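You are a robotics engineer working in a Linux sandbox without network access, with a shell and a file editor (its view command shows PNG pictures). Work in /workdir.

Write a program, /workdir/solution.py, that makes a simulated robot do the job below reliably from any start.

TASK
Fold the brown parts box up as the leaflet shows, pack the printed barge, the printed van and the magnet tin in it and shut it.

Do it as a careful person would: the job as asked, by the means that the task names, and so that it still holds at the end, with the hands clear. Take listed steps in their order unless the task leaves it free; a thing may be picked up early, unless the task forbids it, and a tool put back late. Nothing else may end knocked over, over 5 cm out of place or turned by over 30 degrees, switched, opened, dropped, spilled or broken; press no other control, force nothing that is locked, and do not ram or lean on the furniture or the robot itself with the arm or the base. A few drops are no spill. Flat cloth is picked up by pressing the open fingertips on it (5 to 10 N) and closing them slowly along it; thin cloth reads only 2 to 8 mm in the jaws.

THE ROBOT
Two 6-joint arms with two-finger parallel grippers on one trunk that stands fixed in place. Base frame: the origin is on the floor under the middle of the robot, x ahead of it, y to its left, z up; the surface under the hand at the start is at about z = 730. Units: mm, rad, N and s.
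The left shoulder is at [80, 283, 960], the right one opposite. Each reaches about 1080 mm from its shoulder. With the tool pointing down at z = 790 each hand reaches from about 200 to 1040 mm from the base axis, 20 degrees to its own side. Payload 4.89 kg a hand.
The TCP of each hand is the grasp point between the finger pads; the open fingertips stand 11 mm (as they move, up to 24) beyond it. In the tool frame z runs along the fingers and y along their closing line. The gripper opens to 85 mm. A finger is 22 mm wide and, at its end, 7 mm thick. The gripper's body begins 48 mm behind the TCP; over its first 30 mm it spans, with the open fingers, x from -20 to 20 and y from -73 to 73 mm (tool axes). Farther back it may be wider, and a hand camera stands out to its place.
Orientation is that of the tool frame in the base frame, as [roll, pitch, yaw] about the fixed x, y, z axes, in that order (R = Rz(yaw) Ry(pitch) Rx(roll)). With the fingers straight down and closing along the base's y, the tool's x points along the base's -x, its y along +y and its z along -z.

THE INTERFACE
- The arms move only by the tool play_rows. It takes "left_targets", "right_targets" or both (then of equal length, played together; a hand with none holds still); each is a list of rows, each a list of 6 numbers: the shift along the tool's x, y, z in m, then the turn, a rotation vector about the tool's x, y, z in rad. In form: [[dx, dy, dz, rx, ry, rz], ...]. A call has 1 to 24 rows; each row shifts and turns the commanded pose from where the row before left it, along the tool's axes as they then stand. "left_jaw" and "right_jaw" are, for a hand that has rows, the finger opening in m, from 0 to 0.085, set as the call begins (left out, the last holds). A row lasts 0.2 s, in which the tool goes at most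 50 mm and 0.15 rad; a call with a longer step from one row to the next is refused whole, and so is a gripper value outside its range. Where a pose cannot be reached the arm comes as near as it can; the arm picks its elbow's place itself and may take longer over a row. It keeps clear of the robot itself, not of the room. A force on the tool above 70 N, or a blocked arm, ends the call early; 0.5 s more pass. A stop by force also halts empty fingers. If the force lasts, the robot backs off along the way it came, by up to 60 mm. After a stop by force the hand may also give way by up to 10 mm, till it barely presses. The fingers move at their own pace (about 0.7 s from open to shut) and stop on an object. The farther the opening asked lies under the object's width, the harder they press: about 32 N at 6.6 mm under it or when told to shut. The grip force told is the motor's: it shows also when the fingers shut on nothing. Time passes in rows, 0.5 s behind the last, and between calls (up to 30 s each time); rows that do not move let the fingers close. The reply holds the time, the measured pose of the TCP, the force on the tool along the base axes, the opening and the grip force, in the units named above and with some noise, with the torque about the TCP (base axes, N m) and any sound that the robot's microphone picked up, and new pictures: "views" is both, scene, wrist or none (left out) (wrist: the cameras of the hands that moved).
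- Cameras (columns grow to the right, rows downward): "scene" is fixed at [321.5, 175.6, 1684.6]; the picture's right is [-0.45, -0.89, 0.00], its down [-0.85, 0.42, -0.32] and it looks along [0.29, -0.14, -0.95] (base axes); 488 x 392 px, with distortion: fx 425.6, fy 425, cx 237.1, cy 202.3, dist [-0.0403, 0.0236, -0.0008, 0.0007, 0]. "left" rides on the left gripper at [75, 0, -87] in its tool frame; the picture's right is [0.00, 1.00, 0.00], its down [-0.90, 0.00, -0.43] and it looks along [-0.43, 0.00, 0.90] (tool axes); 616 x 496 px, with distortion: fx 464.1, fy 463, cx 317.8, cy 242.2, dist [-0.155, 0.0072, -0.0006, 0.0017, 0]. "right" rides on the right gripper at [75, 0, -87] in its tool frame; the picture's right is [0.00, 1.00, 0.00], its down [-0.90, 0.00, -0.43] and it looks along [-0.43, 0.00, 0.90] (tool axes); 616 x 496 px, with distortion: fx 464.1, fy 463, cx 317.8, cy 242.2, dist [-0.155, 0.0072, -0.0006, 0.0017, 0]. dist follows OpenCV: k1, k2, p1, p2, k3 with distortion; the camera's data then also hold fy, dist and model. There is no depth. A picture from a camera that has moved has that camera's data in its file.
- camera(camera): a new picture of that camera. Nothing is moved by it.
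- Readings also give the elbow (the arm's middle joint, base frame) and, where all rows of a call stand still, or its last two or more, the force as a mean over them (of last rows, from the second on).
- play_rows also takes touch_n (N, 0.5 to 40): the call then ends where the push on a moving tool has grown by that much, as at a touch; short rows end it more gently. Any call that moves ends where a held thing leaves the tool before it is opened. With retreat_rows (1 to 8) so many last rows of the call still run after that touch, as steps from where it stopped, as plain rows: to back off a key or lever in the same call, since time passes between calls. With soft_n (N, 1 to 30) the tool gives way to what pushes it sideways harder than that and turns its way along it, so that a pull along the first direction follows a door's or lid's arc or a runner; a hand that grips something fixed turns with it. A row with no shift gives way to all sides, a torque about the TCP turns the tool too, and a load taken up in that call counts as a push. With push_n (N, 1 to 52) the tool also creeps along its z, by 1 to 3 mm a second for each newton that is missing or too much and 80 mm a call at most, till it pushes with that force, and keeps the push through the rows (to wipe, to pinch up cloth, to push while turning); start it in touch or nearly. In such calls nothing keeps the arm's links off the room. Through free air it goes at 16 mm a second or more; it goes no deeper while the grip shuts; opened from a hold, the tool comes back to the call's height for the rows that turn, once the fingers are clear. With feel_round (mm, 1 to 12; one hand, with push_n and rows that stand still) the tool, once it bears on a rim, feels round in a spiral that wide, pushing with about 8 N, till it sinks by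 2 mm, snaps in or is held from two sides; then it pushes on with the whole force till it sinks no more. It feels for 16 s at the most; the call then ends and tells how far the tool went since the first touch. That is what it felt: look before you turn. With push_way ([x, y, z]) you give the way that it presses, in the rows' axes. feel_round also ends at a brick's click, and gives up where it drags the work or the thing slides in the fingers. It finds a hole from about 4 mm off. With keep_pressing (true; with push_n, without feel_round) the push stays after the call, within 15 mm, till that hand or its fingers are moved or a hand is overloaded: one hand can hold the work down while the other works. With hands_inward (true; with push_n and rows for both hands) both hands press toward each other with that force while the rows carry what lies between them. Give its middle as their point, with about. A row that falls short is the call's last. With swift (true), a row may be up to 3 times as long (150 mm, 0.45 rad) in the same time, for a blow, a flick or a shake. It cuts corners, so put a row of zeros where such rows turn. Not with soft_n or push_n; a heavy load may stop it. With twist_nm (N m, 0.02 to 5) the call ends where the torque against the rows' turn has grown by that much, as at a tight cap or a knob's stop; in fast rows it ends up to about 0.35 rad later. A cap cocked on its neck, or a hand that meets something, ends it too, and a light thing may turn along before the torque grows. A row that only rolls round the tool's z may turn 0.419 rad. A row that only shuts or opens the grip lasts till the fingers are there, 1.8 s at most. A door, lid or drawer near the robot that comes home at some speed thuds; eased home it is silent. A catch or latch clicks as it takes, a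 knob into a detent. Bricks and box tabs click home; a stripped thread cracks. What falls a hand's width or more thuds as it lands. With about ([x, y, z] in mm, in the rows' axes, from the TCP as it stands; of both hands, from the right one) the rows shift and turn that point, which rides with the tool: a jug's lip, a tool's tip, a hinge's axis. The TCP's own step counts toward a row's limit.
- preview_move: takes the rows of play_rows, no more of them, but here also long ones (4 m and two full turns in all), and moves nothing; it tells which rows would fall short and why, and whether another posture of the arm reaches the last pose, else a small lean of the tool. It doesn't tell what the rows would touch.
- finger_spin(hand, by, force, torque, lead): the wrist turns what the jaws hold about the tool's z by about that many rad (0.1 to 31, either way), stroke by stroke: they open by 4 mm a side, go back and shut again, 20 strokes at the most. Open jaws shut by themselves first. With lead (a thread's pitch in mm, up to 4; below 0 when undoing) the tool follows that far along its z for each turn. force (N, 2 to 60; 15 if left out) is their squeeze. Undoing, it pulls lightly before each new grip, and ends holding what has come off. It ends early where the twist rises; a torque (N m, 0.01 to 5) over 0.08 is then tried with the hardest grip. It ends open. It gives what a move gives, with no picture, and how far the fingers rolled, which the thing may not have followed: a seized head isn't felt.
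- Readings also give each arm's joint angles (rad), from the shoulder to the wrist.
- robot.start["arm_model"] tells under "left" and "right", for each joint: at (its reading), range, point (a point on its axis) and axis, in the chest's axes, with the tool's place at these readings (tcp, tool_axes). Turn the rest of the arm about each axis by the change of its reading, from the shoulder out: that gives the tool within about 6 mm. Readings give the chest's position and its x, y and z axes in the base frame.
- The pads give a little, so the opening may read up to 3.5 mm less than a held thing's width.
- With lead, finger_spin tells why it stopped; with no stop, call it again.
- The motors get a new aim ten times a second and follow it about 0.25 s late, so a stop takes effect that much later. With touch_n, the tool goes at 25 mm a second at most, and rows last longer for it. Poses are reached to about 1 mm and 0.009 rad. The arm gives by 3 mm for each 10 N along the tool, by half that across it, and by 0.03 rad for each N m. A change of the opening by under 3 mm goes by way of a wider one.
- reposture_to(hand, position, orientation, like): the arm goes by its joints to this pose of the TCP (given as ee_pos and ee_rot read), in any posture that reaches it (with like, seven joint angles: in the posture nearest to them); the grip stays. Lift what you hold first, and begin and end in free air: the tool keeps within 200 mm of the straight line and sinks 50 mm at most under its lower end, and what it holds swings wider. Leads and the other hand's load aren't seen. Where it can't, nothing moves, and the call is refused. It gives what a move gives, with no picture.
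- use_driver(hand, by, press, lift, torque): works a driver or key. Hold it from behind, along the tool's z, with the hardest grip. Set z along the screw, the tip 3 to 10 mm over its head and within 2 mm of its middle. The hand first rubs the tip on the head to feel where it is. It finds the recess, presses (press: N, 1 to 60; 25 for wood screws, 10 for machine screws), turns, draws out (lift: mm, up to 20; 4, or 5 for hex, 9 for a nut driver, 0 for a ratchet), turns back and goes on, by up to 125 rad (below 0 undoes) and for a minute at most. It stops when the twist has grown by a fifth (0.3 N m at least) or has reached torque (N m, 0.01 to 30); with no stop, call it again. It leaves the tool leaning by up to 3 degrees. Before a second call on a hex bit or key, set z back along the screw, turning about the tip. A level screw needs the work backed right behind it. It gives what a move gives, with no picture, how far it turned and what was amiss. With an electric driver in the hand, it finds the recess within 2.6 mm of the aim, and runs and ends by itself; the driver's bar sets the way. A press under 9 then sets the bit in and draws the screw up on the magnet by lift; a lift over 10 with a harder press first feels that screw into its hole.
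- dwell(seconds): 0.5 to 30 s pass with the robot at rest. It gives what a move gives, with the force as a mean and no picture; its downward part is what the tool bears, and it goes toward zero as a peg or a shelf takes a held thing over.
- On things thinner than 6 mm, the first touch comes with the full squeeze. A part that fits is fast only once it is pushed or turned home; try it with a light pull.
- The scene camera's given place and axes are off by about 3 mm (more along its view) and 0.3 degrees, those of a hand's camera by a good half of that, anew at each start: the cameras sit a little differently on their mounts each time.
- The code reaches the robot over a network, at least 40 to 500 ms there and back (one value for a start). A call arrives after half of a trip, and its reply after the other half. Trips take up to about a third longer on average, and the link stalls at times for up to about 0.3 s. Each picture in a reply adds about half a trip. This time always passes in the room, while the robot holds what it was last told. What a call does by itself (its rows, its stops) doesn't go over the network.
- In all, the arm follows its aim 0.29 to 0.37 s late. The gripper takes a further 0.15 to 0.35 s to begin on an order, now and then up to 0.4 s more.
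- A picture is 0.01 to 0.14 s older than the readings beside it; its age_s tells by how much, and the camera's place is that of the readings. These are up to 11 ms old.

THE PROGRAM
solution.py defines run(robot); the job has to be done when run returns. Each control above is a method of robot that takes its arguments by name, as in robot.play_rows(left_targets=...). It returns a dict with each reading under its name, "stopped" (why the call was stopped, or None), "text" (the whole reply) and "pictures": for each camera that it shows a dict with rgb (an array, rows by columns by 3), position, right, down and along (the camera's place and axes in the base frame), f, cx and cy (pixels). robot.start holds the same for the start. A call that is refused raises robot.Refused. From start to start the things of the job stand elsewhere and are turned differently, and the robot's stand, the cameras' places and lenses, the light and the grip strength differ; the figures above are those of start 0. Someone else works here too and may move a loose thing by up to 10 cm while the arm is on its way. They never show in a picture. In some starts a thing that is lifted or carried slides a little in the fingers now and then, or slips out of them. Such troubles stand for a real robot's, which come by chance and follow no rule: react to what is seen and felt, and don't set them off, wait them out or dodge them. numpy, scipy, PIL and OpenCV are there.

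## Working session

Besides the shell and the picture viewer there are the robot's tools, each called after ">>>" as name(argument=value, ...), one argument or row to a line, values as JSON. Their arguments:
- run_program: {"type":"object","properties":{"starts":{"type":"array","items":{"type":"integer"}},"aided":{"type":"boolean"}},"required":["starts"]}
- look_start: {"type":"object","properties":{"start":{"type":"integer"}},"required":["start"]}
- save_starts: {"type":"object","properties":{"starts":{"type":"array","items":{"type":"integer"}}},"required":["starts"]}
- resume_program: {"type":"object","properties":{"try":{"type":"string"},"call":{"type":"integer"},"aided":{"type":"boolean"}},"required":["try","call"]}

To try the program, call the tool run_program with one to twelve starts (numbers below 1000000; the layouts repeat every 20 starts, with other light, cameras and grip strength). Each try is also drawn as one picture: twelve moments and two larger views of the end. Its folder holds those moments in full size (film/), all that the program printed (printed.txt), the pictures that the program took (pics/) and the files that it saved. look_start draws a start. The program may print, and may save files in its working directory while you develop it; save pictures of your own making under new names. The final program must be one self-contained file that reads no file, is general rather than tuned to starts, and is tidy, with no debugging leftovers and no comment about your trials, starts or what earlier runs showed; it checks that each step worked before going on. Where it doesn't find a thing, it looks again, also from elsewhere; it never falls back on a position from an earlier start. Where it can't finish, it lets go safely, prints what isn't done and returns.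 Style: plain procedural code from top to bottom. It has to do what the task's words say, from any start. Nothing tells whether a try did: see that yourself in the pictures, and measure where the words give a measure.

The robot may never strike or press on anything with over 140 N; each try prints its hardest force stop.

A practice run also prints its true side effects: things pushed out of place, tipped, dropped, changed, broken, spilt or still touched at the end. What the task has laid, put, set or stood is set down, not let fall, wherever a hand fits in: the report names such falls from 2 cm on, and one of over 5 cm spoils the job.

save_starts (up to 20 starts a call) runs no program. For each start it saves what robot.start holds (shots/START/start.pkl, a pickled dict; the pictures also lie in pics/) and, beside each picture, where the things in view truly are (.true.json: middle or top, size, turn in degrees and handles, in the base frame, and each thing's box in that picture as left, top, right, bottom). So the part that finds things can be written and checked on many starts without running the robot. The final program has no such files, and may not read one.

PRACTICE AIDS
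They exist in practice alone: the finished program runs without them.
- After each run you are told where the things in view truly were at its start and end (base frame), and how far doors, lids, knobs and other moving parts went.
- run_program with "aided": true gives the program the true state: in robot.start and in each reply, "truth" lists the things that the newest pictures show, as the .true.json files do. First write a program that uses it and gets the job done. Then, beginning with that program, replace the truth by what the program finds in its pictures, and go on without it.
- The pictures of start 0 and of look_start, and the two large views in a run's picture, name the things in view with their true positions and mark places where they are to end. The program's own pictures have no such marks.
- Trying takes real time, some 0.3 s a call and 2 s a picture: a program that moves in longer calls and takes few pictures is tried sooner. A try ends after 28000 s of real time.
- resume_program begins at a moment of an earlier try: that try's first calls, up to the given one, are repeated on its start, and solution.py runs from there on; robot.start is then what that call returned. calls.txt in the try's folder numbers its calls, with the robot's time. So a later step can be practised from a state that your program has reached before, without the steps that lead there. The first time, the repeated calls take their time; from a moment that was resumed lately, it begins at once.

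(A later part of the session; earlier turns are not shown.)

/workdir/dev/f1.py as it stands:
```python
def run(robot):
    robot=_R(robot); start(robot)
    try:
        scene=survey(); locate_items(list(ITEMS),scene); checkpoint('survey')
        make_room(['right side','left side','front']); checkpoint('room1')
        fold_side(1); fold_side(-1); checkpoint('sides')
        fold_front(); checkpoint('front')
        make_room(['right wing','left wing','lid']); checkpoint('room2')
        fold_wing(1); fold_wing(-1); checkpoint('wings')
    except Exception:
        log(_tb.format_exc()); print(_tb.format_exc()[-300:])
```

```bash
cd /workdir && cat src/p8*.py
```

```text
# ------------------------------------------------------------------------- handling the items

def grips(name, upright):
    """Ways to hold an item, in its own frame: the pose, the width in the jaws, and how awkward it is.

    For packing only the upright grip will do.  Leaning ones reach farther, and they roll no more
    than lets the higher finger catch the item.
    """
    (length, width, _), _, _, lengthwise = ITEMS[name]
    for turn in (0, 90, 180, 270):
        across, other_way = (length, not lengthwise) if turn % 180 else (width, lengthwise)
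        if across > 60 or upright and other_way:
            continue
        most = np.degrees(7 / (across + 11))
        for lean, roll in [(0, 0)] if upright else product((0, 12, -12, 24, -24, 34, -34), (0, most, -most)):
            axes = tool_axes(heading(turn), lean) @ Rotation.from_euler('x', roll, degrees=True).as_matrix()
            height = 3 + 11 * abs(axes[2, 0]) + (across / 2 + 11) * abs(axes[2, 1])
            tip = UP * 10 + axes[:, 2] * (height - 10) / axes[2, 2]
            grip = pose(tip - axes[:, 2] * tip_depth(across), axes)
            yield grip, across, other_way + abs(lean) / 8 + 6 * abs(roll) / most


def in_box(place):
    return bool(np.all(abs(carried(np.linalg.inv(table_frame(state.box)), level(place))[:2]) < (80, 58)))


def item_frame(place):
    return raised(table_frame(place), CARD * in_box(place))


def card_points(lowest, highest=np.inf):
    """Points of the box between these heights."""
    points = box_points(state.folds, 8)
    return carried(table_frame(state.box), points[(lowest < points[:, 2]) & (points[:, 2] < highest)])


def other_items(name):
    return np.concatenate([item_points(other, place) for other, place in state.items.items() if other != name])


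def standing_things(without):
    """What a hand that grips or sets down an item must miss: all but the box's low parts."""
    return [state.scenery, cKDTree(np.r_[card_points(30), other_items(without)])]


def jaws_blocked(grip, width, points):
    """Whether any of these points lies between the jaws or under a finger."""
    x, y, z = carried(np.linalg.inv(grip), points).T
    behind_tip = tip_depth(width) - z
    reach = width / 2 + np.interp(behind_tip, [0, 6, 30, 42], [9, 13, 13, 20])
    return np.any((abs(x) < 12) & (abs(y) < reach) & (behind_tip > 0) & (behind_tip < 45))


def plan_carry(name, origin, goal, upright):
    """The best hand and grip to take an item from one place to another, and the room that they leave."""
    obstacles, solid, options = standing_things(name), np.r_[card_points(6), other_items(name)], []
    for hand, (grip, width, awkward), turn in product(HANDS, grips(name, upright), (0, 180)):
        poses = np.array([item_frame(origin) @ grip, item_frame(goal + (0, 0, turn)) @ grip])
        room = min(clearance(hand, [end, backed(end, rise)], width + spare, obstacles).min()
                   for end, rise, spare in zip(poses, (110, 70), (8 if in_box(origin) else 20, 8)))
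        room = min(room, 4 * clearance(hand, poses).min()) - 30 * jaws_blocked(poses[0], width, solid)
        spin = abs(arm_joints(hand, poses).spin).sum()
        options.append((min(room, 5) - awkward - spin / 100 + HANDS[hand] * origin[1] / 300,
                        SimpleNamespace(room=room, hand=hand, grip=grip, width=width, goal=goal + (0, 0, turn))))
    return max(options, key=lambda option: option[0])[1]


def grip_room(name, place, upright=True):
    return plan_carry(name, place, place, upright).room


def overlap(name, way, points):
    """How deeply an item would run into these points, summed over the places of its way."""
    half = np.array(ITEMS[name][0][:2]) / 2
    gaps = [(abs(carried(np.linalg.inv(table_frame(place)), points)[:, :2]) - half).max(1).min() for place in way]
    return np.maximum(2 - np.array(gaps), 0).sum()


def roomier_place(name):
    """A place near by, with more room for the jaws, to which an item can slide.  Other items may give way."""
    here, card, others, options = state.items[name], card_points(6, 30), other_items(name), []
    for distance, angle in product((12, 24, 36, 54, 84, 120), range(0, 360, 30)):
        way = np.linspace(here, here + level(distance * heading(angle)), distance // 6 + 1)
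        footing = on_map(state.room, way)
        worry = (2 * overlap(name, way, card) + overlap(name, way, others) / 3
                 + np.maximum(min(footing[0], 16) - footing, 0).sum())
        options.append((min(grip_room(name, way[-1]), 6) - distance / 12 - worry, way[-1]))
    return max(options, key=lambda option: option[0])[1]


def draw_free(name):
    """Draw an item out from where it cannot be gripped, with shut fingers that press lightly on its top."""
    here, goal, obstacles = state.items[name], roomier_place(name), standing_things(name)
    shift, options = level(goal - here), []
    for hand, turn, lean in product(HANDS, range(0, 360, 30), (0, 15, 30)):
        top = item_frame(here) @ holding(UP * ITEMS[name][0][2], heading(turn), lean)
        room = clearance(hand, [top, backed(top, 70), shifted(top, shift)], 0, obstacles).min()
        options.append((min(room, 3) - lean / 10 - abs(arm_joints(hand, top[None]).spin[0]) / 100, hand, top))
    _, hand, top = max(options, key=lambda option: option[0])
    park(OTHER[hand])
    travel(hand, backed(top, 70), jaw=0)
    if move(hand, backed(top, -8), 3, touch_n=2):
        nudge(hand, -UP, 1)
        nudge(hand, 1.3 * shift, 3)
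    retreat(hand, backed(state.aim[hand], 70))
    state.items[name] = goal
    inspect(focus=(0, 0))


def loosen(name):
    """See to it that the jaws have room round an item."""
    for _ in range(4):
        if grip_room(name, state.items[name], in_box(state.items[name])) < -12:
            draw_free(name)


def pick(name, goal):
    """Look at an item closely and grip it; return the plan for carrying it to its goal."""
    for _ in range(4):
        expected = state.items[name]
        carry = plan_carry(name, expected, goal, in_box(goal))
        if carry.room < -12:
            raise Trouble(f'the {name} cannot be gripped where it lies')
        hand, width = carry.hand, carry.width
        park(OTHER[hand])
        travel(hand, backed(item_frame(expected) @ carry.grip, 110), jaw=85)
        if not note_items(take_picture(hand), [name], expected, 170, 1.0, 0.5):
            raise Trouble(f'the {name} is not where it was seen')
        place = state.items[name]
        place[2] = expected[2] + wrapped(place[2] - expected[2], 180)
        if near(place, expected, 15, 20):
            break
    grip = item_frame(place) @ carry.grip
    glide(hand, backed(grip, 60), 20, jaw=width + (12 if in_box(place) else 22))
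    if move(hand, grip, 5, touch_n=5):
        nudge(hand, UP)
        if state.aim[hand][2, 3] > grip[2, 3] + 7:
            withdraw(hand)
            raise Trouble(f'the fingers landed on something beside the {name}')
    move(hand, state.aim[hand], rest=5, jaw=0)
    if not 10 < opening(hand) < width + 5:
        move(hand, state.aim[hand], rest=4, jaw=min(85, width + 22))
        withdraw(hand)
        raise Trouble(f'the fingers missed the {name}')
    state.load, state.carrier = name, hand
    state.packed.discard(name)
    glide(hand, raised(backed(state.aim[hand], 30), 36), 10)
    return carry


def set_down(name, carry, goal):
    """Carry the held item over to a place and lower it; let go if it touches down where it should."""
    hand, target = carry.hand, item_frame(goal) @ carry.grip
    travel(hand, raised(target, 64))
    if opening(hand) < 10:
        raise Trouble(f'the {name} slipped out of the fingers')
    touched = move(hand, raised(target, -7), 4, touch_n=2.5)
    if not touched or state.aim[hand][2, 3] > target[2, 3] + 12:
        retreat(hand, raised(target, 64), 10)
        raise Trouble(f'the {name} found no footing')
    state.load, state.items[name] = None, goal
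    move(hand, state.aim[hand], rest=4, jaw=opening(hand) + 9)
    retreat(hand, raised(state.aim[hand], 80), 10)


def shift_item(name, goal):
    """Move an item to a place; if it cannot be set down there, put it back and shun that place."""
    carry = pick(name, goal)
    try:
        set_down(name, carry, carry.goal)
    except Trouble:
        if state.load and opening(carry.hand) > 10:
            state.shunned.append(goal[:2])
            set_down(name, carry, state.items[name])
        raise


def free_spot(name, zone, to_pack=False):
    """The nearest roomy and handy place for an item outside the zone that the box needs."""
    here = state.items[name]
    spots = here[:2] + np.mgrid[-600:601:15, -600:601:15].reshape(2, -1).T
    others = cKDTree([place[:2] for other, place in state.items.items() if other != name] + state.shunned)
    card = cKDTree(carried(table_frame(state.box), box_points(state.folds))[:, :2])
    room = np.min([zone.query(spots)[0] - 25, card.query(spots)[0] - 25, others.query(spots)[0] - 45,
                   on_map(state.room, spots)], axis=0) - ITEMS[name][0][0] / 2
    cost = np.linalg.norm(spots - here[:2], axis=1) + 8 * np.maximum(30 - room, 0)
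    for index in sorted(np.flatnonzero(room > 0), key=cost.__getitem__):
        place = np.array([*spots[index], here[2]])
        if grip_room(name, place) > 4 and (not to_pack or handy(name, place)):
            return place
    raise Trouble(f'there is no room to put the {name} aside')


def slide_box(place):
    """Slide the box over the table under light pressure.  It lags, so the fingers go a little farther."""
    change = place - state.box
    beyond = place + change * min(0.6, 20 / np.linalg.norm(change * (1, 1, 2.5)))
    goal = beyond if slide_holds(beyond) else place
    holds = slide_holds(goal)
    park_both()
    for hand, hold in holds.items():
        travel(hand, raised(placed(hold), 70), jaw=0)
    for hand, hold in holds.items():
        touched = move(hand, raised(placed(hold), -10), 4, touch_n=2)
        if not touched or state.aim[hand][2, 3] > placed(hold)[2, 3] + 8:
            raise Trouble('the box is not where it was seen')
    frames = slide_frames(goal)
    pressed = {hand: raised(np.linalg.inv(frames[0]) @ state.aim[hand], -2.5) for hand in holds}
    play({hand: frames @ pressed[hand] for hand in holds}, 8)
    move_box(place)
    play({hand: [raised(state.aim[hand], 70)] for hand in holds}, 12)
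    inspect()


def tow_box(place):
    """Grip the front wall and draw the box over the table by it."""
    hand, grip = tow_grip(place)
    park(OTHER[hand])
    travel(hand, raised(placed(grip), 70), jaw=40)
    if move(hand, placed(grip), 5, touch_n=6):
        raise Trouble('the jaws do not go over the front wall')
    move(hand, state.aim[hand], rest=5, jaw=0)
    move(hand, slide_frames(place) @ grip, 8, rest=2)
    move_box(place)
    move(hand, state.aim[hand], rest=4, jaw=36)
    withdraw(hand)
    inspect()


def near(place, other, distance, angle):
    return np.linalg.norm(place[:2] - other[:2]) < distance and abs(wrapped(place[2] - other[2])) < angle


def make_room(names):
    """Move items aside and slide the box, as far as these steps need it."""
    for _ in range(12):
        settled = names[0] in state.plan and near(state.box, state.plan[names[0]], 7, 3)
        place = state.box if settled else best_place(names)
        state.plan = dict.fromkeys(names, state.plan[names[0]] if settled else place)
        zone = keep_out(names, place)
        hindering = [name for name, spot in state.items.items() if not in_box(spot) and in_the_way(zone, name, spot)]
        for name in hindering:
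            loosen(name)
            shift_item(name, free_spot(name, zone))
        if np.any(place != state.box):
            (tow_box if must_tow() else slide_box)(place)
        elif hindering:
            inspect()
        else:
            return
    raise Trouble('the box does not stay where it is put')


# ------------------------------------------------------------------------------------- folding

def begin(name, focus, push=25):
    """Pin the box for a step, and let the working hand see exactly where it lies."""
    roles, expected = cast(name, state.box), state.box
    if roles.room < -6:
        raise Trouble('there is no room to work')
    park(roles.worker)
    pin(roles.holder, placed(roles.hold), push)
    out = bearing(STEPS[name].out)
    views = [placed(pose(level(focus + further * heading(out), height), tool_axes(heading(out + turn))))
             for turns in ((0, 30, -30, 60, -60), (90, -90))
             for height, further, turn in product((230, 170, 120), (0, 35, 70, -35), turns)]
    for _ in range(3):
        if see_box(look_from(roles.worker, views)):
            break
        views = [view for view in views if np.linalg.norm(apart(state.aim[roles.worker], view)[0]) > 50]
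    else:
        raise Trouble('the box is not to be seen')
    if not near(state.box, expected, 12, 6):
        raise Trouble('the box is not where it was seen')
    return roles


def end(roles):
    withdraw(roles.worker, 70)
    unpin()
    retreat(roles.holder, backed(state.aim[roles.holder], 70))


def push_and_lift(hand, edge, out, length, top, push):
    """From the table, press a panel's edge toward its crease and swing it up by friction."""
    outward = box_way(level(out))
    felt = 0
    for _ in range(4):
        move(hand, edge, 2, rest=3)
        felt = force(hand, level(out))
        if felt > push - 2:
            break
        edge = shifted(edge, -outward * min(3, (push - felt) / 2.5))
    else:
        return False
    radius = length + 1 - felt / 2.5
    path = []
    for angle in (2, 4, 7, *range(10, top + 1, 5)):
        reach, rise = radius * heading(angle) - (0.5 + np.radians(angle)) * heading(angle + 90)
        path.append(shifted(edge, outward * (reach - radius) + UP * (rise + 1)))
    move(hand, path, rest=2)
    return True


def touch_down(hand):
    """Lower shut fingers to the table or to flat card, and return the height of their TCP there."""
    if not move(hand, raised(state.aim[hand], state.table + 20 - state.aim[hand][2, 3]), 1, touch_n=2):
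        strike_from_map(state.aim[hand][:3, 3])
        raise Trouble('the fingers found no table')
    state.lowest = min(state.lowest, state.aim[hand][2, 3])
    return state.aim[hand][2, 3]


def touch_beside(hand, crease, out, length):
    """Set shut fingers on the table just beyond a flat panel's edge.  If they land on it, it lies farther out."""
    for _ in range(3):
        glide(hand, placed(fingers(crease, out, (length + 6, 7))), 15)
        height = touch_down(hand)
        if height < state.lowest + CARD / 2:
            return height
        nudge(hand, UP * 7)
        move_box(state.box + box_way(level(out) * 7))
    raise Trouble('the box is not where it was seen')


def lift_edge(hand, crease, out, length, top=60, push=12):
    """Raise a flat panel by its edge, so that it stays standing off the table.

    That has worked if the edge still bears on the fingers at the top, or if they pass under it.
    """
    travel(hand, placed(fingers(crease, out, (length + 6, 67))), jaw=0)
    for attempt in range(3):
        table = touch_beside(hand, crease, out, length)
        edge = placed(fingers(crease, out, (length - 2, 0)))
        edge[2, 3] = table - 1 - 0.4 * attempt
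        nudge(hand, UP * (edge[2, 3] - table))
        if push_and_lift(hand, edge, out, length, top, push + 2 * attempt):
            lifted = np.hypot(force(hand, level(out)), force(hand, UP)) > 1.8
        else:
            lifted = measured(hand)[2, 3] < table + 0.8
        nudge(hand, box_way(level(out) * 6 + UP * 6), 2)
        nudge(hand, box_way(level(out) * (length / 2 + 8)), 10)
        if lifted:
            return
    raise Trouble('the edge would not come up')


def fold_over(hand, path, seconds):
    """Fold a panel well past square and hold it there, so that it springs back to about square."""
    path = placed(path)
    glide(hand, raised(path[0], 20))
    move(hand, path, 6, rest=3)
    wait(seconds)
    move(hand, path[:5:-1], 10)
    withdraw(hand)


def fold_side(label):
    """Fold a side up unless it stands.  On its way past square its ears meet the card and bend outward."""
    name, side = f'{label} side', SIDES[label]
    crease, out = (81.5 * side, 0), (side, 0)
    if state.folds.get(name, 0) < 70:
        roles = begin(name, (90 * side, 40))
        lift_edge(roles.worker, crease, out, WALL)
        fold_over(roles.worker, sweep_path(crease, out, WALL, 160), 8)
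        state.folds.update({name: 91, f'{label} front ear': -30, f'{label} back ear': -30})
        end(roles)
        confirm([name], (0, 10))


def fold_ears(label):
    """Fold both ears of a side in; that pushes the side back, so set it upright again."""
    name, side = f'{label} side', SIDES[label]
    ears = [f'{label} front ear', f'{label} back ear']
    fold_side(label)
    roles = begin(name, (90 * side, 40))
    hand = roles.worker
    for ear, way in zip(ears, (-1, 1)):
        path = placed(ear_path(side, way))
        travel(hand, raised(path[0], 55))
        move(hand, path, 15, rest=3)
        move(hand, path[:14:-1], 15)
        withdraw(hand, 55)
        state.folds[ear] = 89
    path = placed(sweep_path((81.5 * side, 0), (side, 0), WALL, 100)[5:])
    travel(hand, raised(path[0], 10))
    move(hand, path, 5, touch_n=6)
    move(hand, path[3], 10)
    state.folds[name] = 91
    end(roles)
    confirm([name, *ears], (0, 10))


def box_felt(hand, expected):
    """Set the box's place right lengthwise, by where the fingers that bear on its front have come to lie."""
    forward = box_way(level(FRONT))
    move_box(state.box + forward * (apart(placed(expected), measured(hand))[0] @ forward))


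def roll_front(hand):
    """Fold the flat front over the ears, push its inner wall hard against them, and drag that down.

    The fingers end standing on the floor, where they keep the inner wall from springing back.
    """
    lift_edge(hand, (0, -111), FRONT, 45, top=70)
    path = placed(inner_wall_path())
    travel(hand, raised(path[0], 20))
    state.folds.update(SPRUNG_FRONT)
    move(hand, path[:-6], 7)
    move(hand, path[-6:], 4)
    reach = -19
    while True:
        move(hand, placed(at_inner_wall((reach, 11))), 3, rest=3)
        push = force(hand, level(BACK))
        if push > 29:
            break
        reach += min(6, (40 - push) / 4)
        if reach > 28 or reach > 0 and push < 3:
            raise Trouble('the inner wall does not bear on the fingers')
    move(hand, placed(np.array([at_inner_wall((reach, -6)), at_inner_wall((reach - 6, -6))])), 2, rest=3)
    push = force(hand, level(BACK))
    if push > 8:
        nudge(hand, box_way(level(BACK)) * push / 8, 1, rest=2)


def gather_front(hand, way):
    """Close the jaws on a front that is creased and half up: one finger raises it, the other folds it in."""
    wide = [placed(astride_tab(way, (reach, 20), 45, 80)) for reach in (46, 16, -14)]
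    travel(hand, backed(wide[0], 50), jaw=80)
    move(hand, wide[:2], 6)
    if move(hand, wide[2], 2, touch_n=6):
        box_felt(hand, astride_tab(way, (0, 20), 45, 80))
    for point, lean, width in GATHER_FRONT:
        move(hand, placed(astride_tab(way, point, lean, width)), 5, rest=2, jaw=width)
        if opening(hand) > width + 8:
            raise Trouble('the inner wall jams')
    move(hand, placed(astride_tab(way)), rest=8, jaw=0)


def leave_inner_wall(hand):
    """Ease the fingers off the floor and away from the inner wall, so that its tabs pass over their slots."""
    here = measured(hand)
    move(hand, [raised(here, 2), shifted(here, box_way((0, 4, 3)))], 1, rest=2)
    nudge(hand, box_way((0, 10, 4)), 3)
    withdraw(hand, 70)


def press_wall_top(hand, way):
    """Press on the top of the front wall, with the first hold that has room and a free way to it."""
    options = []
    for hold, room in zip(placed(wall_top_holds(way)), wall_top_room(hand, way, table_frame(state.box))):
        margin = best_route(hand, approach(hold)).margin if room > -15 else room
        options.append((min(room - 3, margin + 3, 0), hold))
        if options[-1][0] == 0:
            break
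    pin(hand, max(options, key=lambda option: option[0])[1], 45)
    wait(2)


def pinch_tabs(hand):
    """Pinch the inner wall against the front wall, lightly and hard by turns, till both tabs click home."""
    for width in (14, 0, 15, 10.5) * 4:
        if state.clicks < 2:
            move(hand, state.aim[hand], rest=6, jaw=width)
    move(hand, state.aim[hand], rest=4, jaw=opening(hand) + 14)


def fold_front():
    """Fold the front wall up and its inner wall over, and press on their top till the tabs are home."""
    standing = state.folds.get('front wall', 0)
    if standing > 82:
        state.folds.update(LOCKED_FRONT)
        return
    creased = standing > 35
    if creased:
        make_room(['half-raised front'])
    roles = begin('half-raised front' if creased else 'front', (0, -100), 45)
    hand, way, state.clicks = roles.worker, roles.way, 0
    if creased:
        gather_front(hand, way)
    else:
        roll_front(hand)
    state.folds.update(LOCKED_FRONT)
    unpin()
    withdraw(roles.holder, 50)
    box_felt(hand, astride_tab(way) if creased else at_inner_wall((-8, 2)))
    press_wall_top(roles.holder, way)
    if not creased:
        leave_inner_wall(hand)
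        if state.clicks < 2:
            travel(hand, raised(placed(astride_tab(way)), 70), jaw=36)
            if move(hand, placed(astride_tab(way)), 5, touch_n=8):
                raise Trouble('the jaws do not go over the front wall')
    if opening(hand) > 4:
        pinch_tabs(hand)
    end(roles)
    confirm(['front wall'], (0, 10), slack=7 if state.clicks < 2 else 22)


def fold_wing(label):
    """Fold a wing in while the lid still lies on the table, which backs it."""
    name, side = f'{label} wing', SIDES[label]
    crease, out = (77 * side, 176), (side, 0)
    roles = begin(name, (90 * side, 120))
    lift_edge(roles.worker, crease, out, 37.5)
    fold_over(roles.worker, sweep_path(crease, out, 37.5, 170, depth=9), 2)
    state.folds[name] = 96
    end(roles)
    confirm([name], (0, 110))


def lift_flap():
    """Start the flap's crease.  It has to stay springy, for it holds the shut lid by its pressure."""
    roles = begin('flap', (0, 190))
    lift_edge(roles.worker, (0, 219.6), BACK, 37.4, top=65)
    state.folds['flap'] = 30
    end(roles)
    inspect(focus=(0, 110))


def raise_back_wall():
    """Fold the flap up, lift the lid by its root, and fold the back wall up against the ears."""
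    if not state.folds['flap']:
        make_room(['flap', 'lid'])
        lift_flap()
    roles = begin('lid', (0, 150))
    hand = roles.worker
    if state.folds.get('back wall', 0) + state.folds.get('lid', 0) < 15:
        path = placed(sweep_path((0, 219.6), BACK, 37.4, 84, lean=0))
        travel(hand, raised(path[0], 50))
        glide(hand, raised(path[0], 5), 10)
        move(hand, path, 5, rest=4)
        if state.folds['flap'] < 51 and force(hand, level(BACK)) < 1.1:
            state.folds['flap'] = 0
            raise Trouble('the flap does not bear on the fingers')
        state.folds['flap'] = 51
        move(hand, placed(at_back((165.5, 8), 0)), 4, rest=2)
        edge = placed(at_back((158.6, 0), 0))
        edge[2, 3] = touch_down(hand) + 0.5
        if not push_and_lift(hand, edge, BACK, LID, 60, 8):
            raise Trouble('the lid would not come up')
        nudge(hand, box_way((0, 75, 0)), 10)
        state.folds['lid'] = 28
    path = placed(RAISE_BACK_WALL)
    travel(hand, backed(path[0], 30))
    state.folds.update({'back wall': 47, 'lid': 27})
    move(hand, path, 7, rest=2)
    wait(4)
    move(hand, placed(LEAVE_BACK_WALL), 10)
    retreat(hand, backed(state.aim[hand], 70))
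    unpin()
    withdraw(roles.holder, 60)
    confirm(['back wall'], (0, 0))


# ------------------------------------------------------------------------ packing and shutting

def clear_of_the_walls(name, place):
    """Whether an item lies in the box and leaves room for the wings and the flap to come down."""
    points = carried(np.linalg.inv(table_frame(state.box)), item_points(name, place))
    return abs(points[:, 0]).max() < 74 and -48 < points[:, 1].min() and points[:, 1].max() < 60


def place_in_box(name, box):
    _, middle, angle, _ = ITEMS[name]
    return np.array([*carried(table_frame(box), level(middle))[:2], box[2] + angle])


def packing_reach(box):
    """How well the arms reach the items' places while the box lies here."""
    return min(max(clearance(hand, table_frame(place_in_box(name, box)) @ grip)[0]
                   for hand, (grip, _, _) in product(HANDS, grips(name, True))) for name in ITEMS)


def handy(name, place):
    """Whether one hand can take an item from this place straight into the box."""
    return grip_room(name, place) > 0 and plan_carry(name, place, place_in_box(name, state.box), True).room > -12


def takes_the_place(other, name):
    """Whether another item lies in this one's place in the box, or where the jaws have to go there."""
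    place, (grip, width, _) = place_in_box(name, state.box), next(grips(name, True))
    points = item_points(other, state.items[other])
    return overlap(name, [place], points) > 1 or jaws_blocked(item_frame(place) @ grip, width, points)


def put_aside(name):
    loosen(name)
    shift_item(name, free_spot(name, keep_out(['lid'], state.box), to_pack=True))


def pack_next(name):
    """Put an item in the box; or first move aside what takes its place, or itself if it is hard to get at."""
    hindering = [other for other in ITEMS if other != name and takes_the_place(other, name)]
    if hindering:
        put_aside(hindering[-1])
    elif not in_box(state.items[name]) and not handy(name, state.items[name]):
        put_aside(name)
    else:
        loosen(name)
        shift_item(name, place_in_box(name, state.box))
        state.packed.add(name)


def pack(*names):
    """Put these items in the box in their order, and see that they lie there."""
    for _ in range(8):
        waiting = [name for name in names if name not in state.packed]
        if waiting:
            pack_next(waiting[0])
    seen = note_items(inspect(focus=(0, 0)), names, state.box, 150, 1.0, 0.5)
    state.packed &= {name for name in seen if clear_of_the_walls(name, state.items[name])}
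    astray = [name for name in names if name not in state.packed]
    if astray:
        raise Trouble(f'the {astray[0]} is not in its place')


def shut_lid():
    """Bring the lid over, tuck its flap in behind the front wall, and press it home."""
    roles = begin('shut', (0, 20))
    back, front = roles.worker, roles.holder
    path = placed(BRING_LID)
    travel(back, backed(path[0], 60))
    glide(back, path[0], 10)
    move(back, path, 5, rest=2)
    if np.linalg.norm(state.reading[back + '_force'] - state.zero[back]) > 12:
        raise Trouble('the wings do not go in')
    state.folds.update({'back wall': 88, 'lid': 60})
    unpin()
    glide(front, backed(state.aim[front], 25), 10)
    glide(front, placed(TUCK_FLAP[0]), 10)
    move(front, placed(TUCK_FLAP), 4, rest=2)
    move(back, placed(LOWER_LID), 4, rest=2)
    glide(front, placed(LEAVE_FLAP), 10)
    move(back, placed(PRESS_LID), 4, rest=2)
    wait(3)
    state.folds.update({'back wall': 90, 'lid': 91, 'flap': 88})
    state.unsure = []
    nudge(back, UP * 15, 4)
    withdraw(back)
    if not lid_is_down():
        raise Trouble('the lid did not stay shut')
```

```bash
cd /workdir && cat src/p9*.py; cat tmp/f1.py; cat tmp/sub.py; cat tmp/off.py
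```

```text
# ------------------------------------------------------------------------------------- the job

def start(robot):
    state.robot, state.reading = robot, robot.start
    state.aim = {hand: measured(hand) for hand in HANDS}
    state.zero = {hand: np.zeros(3) for hand in HANDS}
    state.mounts = {name: np.zeros(3) for name in ('scene', *HANDS)}
    state.table, state.lowest, state.box, state.clicks = 730.0, np.inf, None, 0
    state.folds, state.items, state.colours, state.plan = {}, {}, {}, {}
    state.packed, state.unsure, state.shunned = set(), [], []
    state.load = state.carrier = state.pinning = None
    state.scenery = cKDTree(np.zeros((1, 3)))
    size = int(2 * MAP_HALF * CELL)
    state.bare, state.covered, state.leaflets, state.mat = np.zeros((4, size, size), bool)


def let_go(hand):
    """Set down what a hand holds, and take it off the work."""
    if state.load and hand == state.carrier:
        state.load = None
        if opening(hand) > 10:
            move(hand, raised(state.aim[hand], state.table + 18 - state.aim[hand][2, 3]), 4, touch_n=2.5)
    if hand == state.pinning:
        unpin()
    if state.aim[hand][2, 3] < state.table + 170:
        if opening(hand) > 4:
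            move(hand, state.aim[hand], rest=4, jaw=min(85, opening(hand) + 14))
        retreat(hand, backed(state.aim[hand], 90), 10)


def look_again():
    """Find the box, the angles of the unsure creases and the loose items afresh."""
    if state.items:
        park_both()
        scene, folds = take_picture('scene'), state.folds
        see_box(scene)
        state.folds = folds
        at_the_box = note_items(inspect(), ITEMS, state.box, 150, 1.0)
        locate_items([name for name in ITEMS if name not in at_the_box | state.packed], scene)


def persevere(steps, creases, action, *arguments):
    """Make room for these steps and do the action; after trouble, look again and try anew."""
    state.unsure = []
    for attempt in range(1, TRIES + 1):
        try:
            if attempt > 1:
                look_again()
            if steps:
                make_room(steps)
            return action(*arguments)
        except Trouble as trouble:
            print(f'{action.__name__}: {trouble}')
            state.unsure = creases
            for hand in sorted(HANDS, key=lambda hand: hand == state.pinning):
                with suppress(Trouble):
                    let_go(hand)
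            if attempt == TRIES:
                raise


def find_everything():
    locate_items(list(ITEMS), survey())


def jobs():
    """The job's parts in order: words, the steps to make room for, the creases at stake, the action."""
    tray, lid = ['right side', 'left side', 'front'], ['right wing', 'left wing', 'flap', 'lid']
    right, left = ([f'{label} {part}' for part in ('side', 'front ear', 'back ear')] for label in SIDES)
    return [
        ('find the box and the items', [], [], find_everything),
        ('fold the right side', tray, right[:1], fold_side, 'right'),
        ('fold the left side', tray, left[:1], fold_side, 'left'),
        ('fold the right ears', tray, right, fold_ears, 'right'),
        ('fold the left ears', tray[1:], left, fold_ears, 'left'),
        ('fold and lock the front wall', tray[2:], list(LOCKED_FRONT), fold_front),
        ('fold the right wing', lid, ['right wing'], fold_wing, 'right'),
        ('fold the left wing', lid[1:], ['left wing'], fold_wing, 'left'),
        ('crease the flap', lid[2:], [], lift_flap),
        ('raise the back wall', lid[3:], ['back wall', 'lid'], raise_back_wall),
        *[(f'pack the {name}', [], [], pack, *list(ITEMS)[:count]) for count, name in enumerate(ITEMS, 1)],
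        ('shut the lid', ['shut'], ['back wall', 'lid', 'flap'], shut_lid),
        ('take the hands away', [], [], park_both),
    ]


def run(robot):
    start(robot)
    left = jobs()
    try:
        while left:
            persevere(*left[0][1:])
            left.pop(0)
    except Trouble:
        print('Not done: ' + ', '.join(job[0] for job in left))
    else:
        print('The box is folded, packed and shut.')
exec(open('/workdir/tmp/off.py').read())
load('057_start135','j10')
print(state.box,state.folds,state.items)
state.robot=SimpleNamespace(preview_move=lambda **k:{"text":""},Refused=KeyError)
def fake(aims,op):
    state.reading={}
    for h,P in aims.items():
        state.aim[h]=P; state.reading[h+'_ee_pos']=P[:3,3]; state.reading[h+'_ee_rot']=Rotation.from_matrix(P[:3,:3]).as_euler('xyz'); state.reading[h+'_opening']=op
def parkpose(hand):
    for x, y in ((310, 480), (230, 660), (110, 780)):
        spot = np.array([x, y * HANDS[hand]])
        if np.linalg.norm(spot - state.box[:2]) > 430: break
    return pose(level(spot, state.table + 320), tool_axes((60, 420 * HANDS[hand]) - spot))
fake({h:parkpose(h) for h in HANDS},40)
org=np.r_[carried(table_frame(state.box),(178.7,113,0))[:2],state.items['barge'][2]]
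state.items['barge']=org
c=plan_carry('barge',org,place_in_box('barge',state.box),True); print(c.hand,c.room)
T=item_frame(c.goal)@c.grip
state.items['barge']=c.goal
fake({'left':raised(T,80),'right':parkpose('right')},40)
print(np.linalg.inv(table_frame(state.box))@T)
r=best_route('left',parkpose('left')); print(r.margin)
B=np.linalg.inv(table_frame(state.box))
for P in r.path[:14]:
    print(carried(B,P[:3,3]),clearance('left',P,40).round(),clearance('left',P,40,things()).round(), arm_joints('left',P[None]).spin)
S=state.aim['left']
print('start',clearance('left',S,40),clearance('left',S,40,things()),clearance('left',S,40,[state.scenery]),clearance('left',S,40,(),spheres_now('right')))
E=parkpose('left'); print('end',clearance('left',E,40),clearance('left',E,40,things()))
print([round(clearance('left',P,40,(),spheres_now('right'))[0]) for P in r.path])
def sub(f,a,b,n=1):
    f='/workdir/src/'+f if '/' not in f else f
    import glob; f=glob.glob(f+'*')[0]
    s=open(f).read(); assert s.count(a)>=1,(f,a); assert n==0 or s.count(a)==n,(f,a,s.count(a)); open(f,'w').write(s.replace(a,b))
def swap(f,name,text):
    """replace top-level def"""
    import glob,re; f=glob.glob('/workdir/src/'+f+'*')[0]; s=open(f).read()
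    i=s.index('def '+name+'('); m=re.search(r'\n\n\n(?=\S)',s[i:]); j=i+m.start() if m else len(s.rstrip('\n'))
    open(f,'w').write(s[:i]+text.strip('\n')+s[j:])
import sys,glob,pickle,json,time,numpy as np,cv2
np.set_printoptions(suppress=True,precision=1,linewidth=200)
exec(''.join(open(f).read() for f in sorted(glob.glob('/workdir/src/p[0-9]*.py'))))
def start(k):
    s=pickle.load(open(f'/workdir/shots/{k}/start.pkl','rb'))
    state.reading=s; state.table=730.; state.box=None; state.folds={}
    pic=dict(s['pictures']['scene'])
    pic['arms']=[(c,r+4) for h in HANDS for C,R,_ in [spheres_now(h)] for c,r in zip(C[0],R)]
    t=json.load(open(f'/workdir/shots/{k}/pics/000_scene.true.json')); t=t['things'] if isinstance(t,dict) else t
    return pic,{x['name']:x for x in t}
def show(view):
    g=view.light-(view.tint[...,0]-view.tint[...,1])/3
    im=np.clip(np.exp(np.dstack([g-view.tint[...,1],g,g+view.tint[...,0]]))-4,0,255).astype(np.uint8)
    im[~view.seen]//=3
    return im
def mont(ims,cols,f='/workdir/tmp/a.png'):
    while len(ims)%cols: ims.append(ims[0]*0)
    cv2.imwrite(f,np.vstack([np.hstack(ims[i:i+cols]) for i in range(0,len(ims),cols)]))
def setup(k):
    pic,T=start(k); pic['name']='scene'
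    b=max([fit_box(pic,p,{}) for p in search_box(pic,(550,0),550)],key=lambda x:x.agreement)
    tr=T['brown parts box']; off=np.array(tr['centre'][:2])-b.place[:2]
    pic['position']=np.array(pic['position'])+level(off); state.box=b.place+level(off); state.colours={'scene':b.colour}
    for n in ('bare','covered','leaflets','mat'): setattr(state,n,np.zeros((640,640),bool))
    add_to_map(pic); finish_map()
    return pic,T
NAMES={'van':'printed van','tin':'magnet tin','barge':'printed barge'}

from PIL import Image
def loadpic(run,name,jaw=0):
    j=json.load(open(f'/workdir/runs/{run}/pics/{name}.json')); j['rgb']=np.array(Image.open(f'/workdir/runs/{run}/pics/{name}.png').convert('RGB'))
    j['name']=cam=name.split('_')[1]; j['position']=np.array(j['position'],float); j['arms']=[]
    if cam!='scene':
        M=np.array([[0,1,0],[-0.9,0,-0.43],[-0.43,0,0.9]]); A=np.array([j['right'],j['down'],j['along']])
        U,_,V=np.linalg.svd(A.T@M); Rm=U@V
        P=pose(j['position']-Rm@(75,0,-87),Rm); C,R,_=arm_spheres(cam,P[None],jaw); j['arms']=[(c,r+4) for c,r in zip(C[0],R)]
    return j
def load(run,j):
    n,d=pickle.load(open(f'/workdir/runs/{run}/ck_{j}.pkl','rb')); vars(state).update(d)

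import re
AB={'rs':'right side','ls':'left side','rfe':'right front ear','rbe':'right back ear','lfe':'left front ear','lbe':'left back ear','fw':'front wall','wt':'wall top','iw':'inner wall','bw':'back wall','l':'lid','lf':'flap','rlw':'right wing','llw':'left wing'}
def shots(run):
    """every picture of a run in which the box was fitted, with truth"""
    L=open(f'/workdir/runs/{run}/log.txt').read().split('\n')
    pics=[p.split('/')[-1][:-4] for p in sorted(glob.glob(f'/workdir/runs/{run}/pics/*.png')) if '/000_' not in p]
    out=[];k=-1;T={};job=0;fits=[];jaw={}
    for l in L:
        m=re.match(r'\d+ \d+s \S+ (l|r) .*op([\d.]+)',l)
        if m: jaw[m.group(1)]=float(m.group(2))
        if 'CHECKPOINT' in l: job+=1
        if ' CAM ' in l:
            k+=1; fits=[]; who=l.split()[3] if len(l.split())>3 else ''; call=int(l.split()[0])
            T.update({AB[w.split('=')[0]]:float(w.split('=')[1]) for w in l.split() if '=' in w})
        if l.startswith('   fit'):
            fits.append((float(l.split()[1]),np.array(l[l.find('[')+1:l.find(']')].split(),float)))
        if l.startswith('   SEE') and 'True' in l and 'err' in l and job>0:
            e=np.r_[np.array(l[l.find('[')+1:l.find(']')].split(),float),float(l.split()[-1])]
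            p=max(fits,key=lambda f:f[0])[1]
            cam=pics[k].split('_')[1]
            out.append(SimpleNamespace(run=run,pic=pics[k],call=call,job=job,who=who,folds=dict(T),true=p-e,err=e,agree=max(f[0] for f in fits),jaw=jaw.get(cam[0],0),cam=cam))
    return out
def picture_of(s):
    load(s.run,'j0'); p=loadpic(s.run,s.pic,s.jaw)
    p['position']=p['position']+state.mounts[p['name']]@camera_axes(p)
    return p
def overlay(p,place,folds,half=270):
    view=top_view(p,carried(table_frame(place),(0,50,0)),half,1.0); S=silhouette(view,place,folds); col=colours(view,S)
    ev=card_evidence(view,col); im=show(view); e=np.dstack([np.uint8(127+120*ev)]*3)
    cs,_=cv2.findContours(np.uint8(S),cv2.RETR_LIST,cv2.CHAIN_APPROX_NONE)
    cv2.drawContours(e,cs,-1,(0,0,255),1)
    return im,e
```

```bash
cd /workdir && ls runs/059_start135 | head -30; cat runs/059_start135/printed.txt | tail -20; grep -n "CHECKPOINT" runs/059_start135/log.txt | tail -3; tail -60 runs/059_start135/log.txt | cut -c1-220
```

```text
calls.txt
ck_j0.pkl
ck_j1.pkl
ck_j10.pkl
ck_j2.pkl
ck_j3.pkl
ck_j4.pkl
ck_j5.pkl
ck_j6.pkl
ck_j7.pkl
ck_j8.pkl
ck_j9.pkl
film
film.png
log.txt
pics
printed.txt
solution.py
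pack: the left hand has no free way
pack: the left hand has no free way
pack: the left hand has no free way
pack: the left hand has no free way
~~~~~~~~^^^^^^^^^^^^^^^^^^^^^^^^^
  File "solution.py", line 1428, in set_down
    travel(hand, raised(target, 64))
    ~~~~~~^^^^^^^^^^^^^^^^^^^^^^^^^^
  File "solution.py", line 1031, in travel
    raise Trouble(f'the {hand} hand has no free way')
<run_path>.Trouble: the left hand has no free way

489:== CHECKPOINT j8 call 443
524:== CHECKPOINT j9 call 478
542:== CHECKPOINT j10 call 497
576 1496s retreat<glide<travel l [185.6  99.1  91.6] F[ 0.2 -1.  -0.9] op30.5 
577 1501s set_down<shift_item<pack_next l [186.3  99.6  26.7] F[-0.6 -0.5  0.6] op30.5 stopped in row 18 (left hand): the force on the tool changed by as much as was asked; the commanded pose now l
578 1503s set_down<shift_item<pack_next l [186.3  99.6  26.7] F[-1.   0.2  0.4] op39.1 
579 1506s retreat<set_down<shift_item l [185.3  99.1 105.7] F[-0.9 -0.3  0.5] op39.1 
!! pack: the left hand has no free way
580 1508s let_go l [185.3  99.1 106.9] F[0.2 0.8 0. ] op53.5 
581 1511s retreat<let_go l [183.7 101.3 195.9] F[-0.2  0.5 -0.3] op53.5 
583 1517s retreat<glide<travel l [-144.2  841.8  316.7] F[0.7 0.1 0.3] op53.5 
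584 1519s retreat<glide<travel l [-157.9  872.5  321.9] F[ 0.8 -0.   1.2] op53.5 
585 CAM scene look_again 
   fit 0.68 [ 370.3 -404.8  352.4] {} 0.2s
   SEE scene True  err [2.3 2.2] -0.6
587 1524s retreat<glide<travel r [ 32.   44.8 269.2] F[ 1.2 -0.5  0.3] op84.6 
588 CAM right look_from<look_down<inspect bw=48 fw=89 iw=89 lbe=88 llw=96 l=28 lf=50 rbe=88 rlw=97 rs=91 wt=90
   fit 0.93 [ 367.2 -407.6  353.5] {} 0.4s
   SEE right True  err [-0.8 -0.6] 0.5
   ITEMS ['van', 'barge', 'tin'] van (array([-0.5, -2.2]), -3) barge (array([-2.8, -2.6]), 3) tin (array([-1.8,  5.4]), -3)
   ITEMS ['van', 'barge', 'tin'] van (array([ 0.2, -2.6]), -3)
   ITEMS ['barge', 'tin'] barge (array([0.2, 0.4]), 0)
590 1535s retreat<glide<travel r [  16.8 -237.5  350. ] F[ 0.2 -0.4 -0.5] op84.6 
591 CAM right look_from<look_down<locate_items fw=89 iw=89 llw=96 ls=91 l=28 lf=50 rbe=88 rlw=97 rs=91 wt=90
   ITEMS ['tin'] tin (array([ 1.1, -0.3]), 0)
593 1542s retreat<glide<travel r [-213.9 -398.9  319. ] F[ 1.1  0.8 -0.4] op84.6 
595 1548s retreat<glide<travel l [176.5 129.1 145.8] F[-0.4 -0.9  0. ] op85.2 
596 1550s retreat<glide<travel l [191.1  99.5 138.3] F[-0.1  0.5  0. ] op85.2 
597 CAM left pick<shift_item<pack_next bw=48 fw=89 iw=89 llw=96 l=28 lf=50 rbe=88 rlw=97 rs=91 wt=90
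   ITEMS ['barge'] barge (array([-0.8, -0.6]), 0)
598 1552s retreat<glide<pick l [186.2 100.3  88.2] F[-0.8  0.   0.2] op53.0 
599 1555s pick<shift_item<pack_next l [186.  100.3  27.3] F[-0.2  0.5  0.3] op53.0 
600 1558s pick<shift_item<pack_next l [186.  100.3  27.5] F[-0.2  0.3 -0.1] op30.8 
601 1561s retreat<glide<pick l [185.3  99.8  93.1] F[ 0.7 -0.1 -1.3] op30.8 
603 1563s retreat<glide<travel l [186.7  98.1  91.1] F[-0.2  0.4 -0.1] op30.8 
604 1567s set_down<shift_item<pack_next l [187.3  98.4  27.6] F[-0.3 -0.   1.6] op30.8 stopped in row 18 (left hand): the force on the tool changed by as much as was asked; the commanded pose now l
605 1569s set_down<shift_item<pack_next l [187.1  98.4  27.6] F[ 0.3 -0.2  0.1] op40.6 
606 1572s retreat<set_down<shift_item l [187.9  98.5 106.8] F[0.4 0.9 0.3] op40.6 
!! pack: the left hand has no free way
607 1574s let_go l [188.4  98.4 107.7] F[-0.6 -0.3  0.1] op54.2 
608 1577s retreat<let_go l [185.7  99.8 186.6] F[ 0.2  0.1 -0.2] op54.2  left hand out of reach, approached as far as the arm can: row 9 (row 9: joint 3 at its end (1 is at the shoulder); short by 11.0 mm and 0.0 rad)
Traceback (most recent call last):
  File "solution.py", line 2084, in go
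    persevere(*job[1:]); checkpoint('j%d'%i)
    ~~~~~~~~~^^^^^^^^^^
  File "solution.py", line 1969, in persevere
    return action(*arguments)
  File "solution.py", line 1884, in pack
    pack_next(waiting[0])
    ~~~~~~~~~^^^^^^^^^^^^
  File "solution.py", line 1875, in pack_next
    shift_item(name, place_in_box(name, state.box))
    ~~~~~~~~~~^^^^^^^^^^^^^^^^^^^^^^^^^^^^^^^^^^^^^
  File "solution.py", line 1444, in shift_item
    set_down(name, carry, carry.goal)
    ~~~~~~~~^^^^^^^^^^^^^^^^^^^^^^^^^
  File "solution.py", line 1428, in set_down
    travel(hand, raised(target, 64))
    ~~~~~~^^^^^^^^^^^^^^^^^^^^^^^^^^
  File "solution.py", line 1031, in travel
    raise Trouble(f'the {hand} hand has no free way')
<run_path>.Trouble: the left hand has no free way
```

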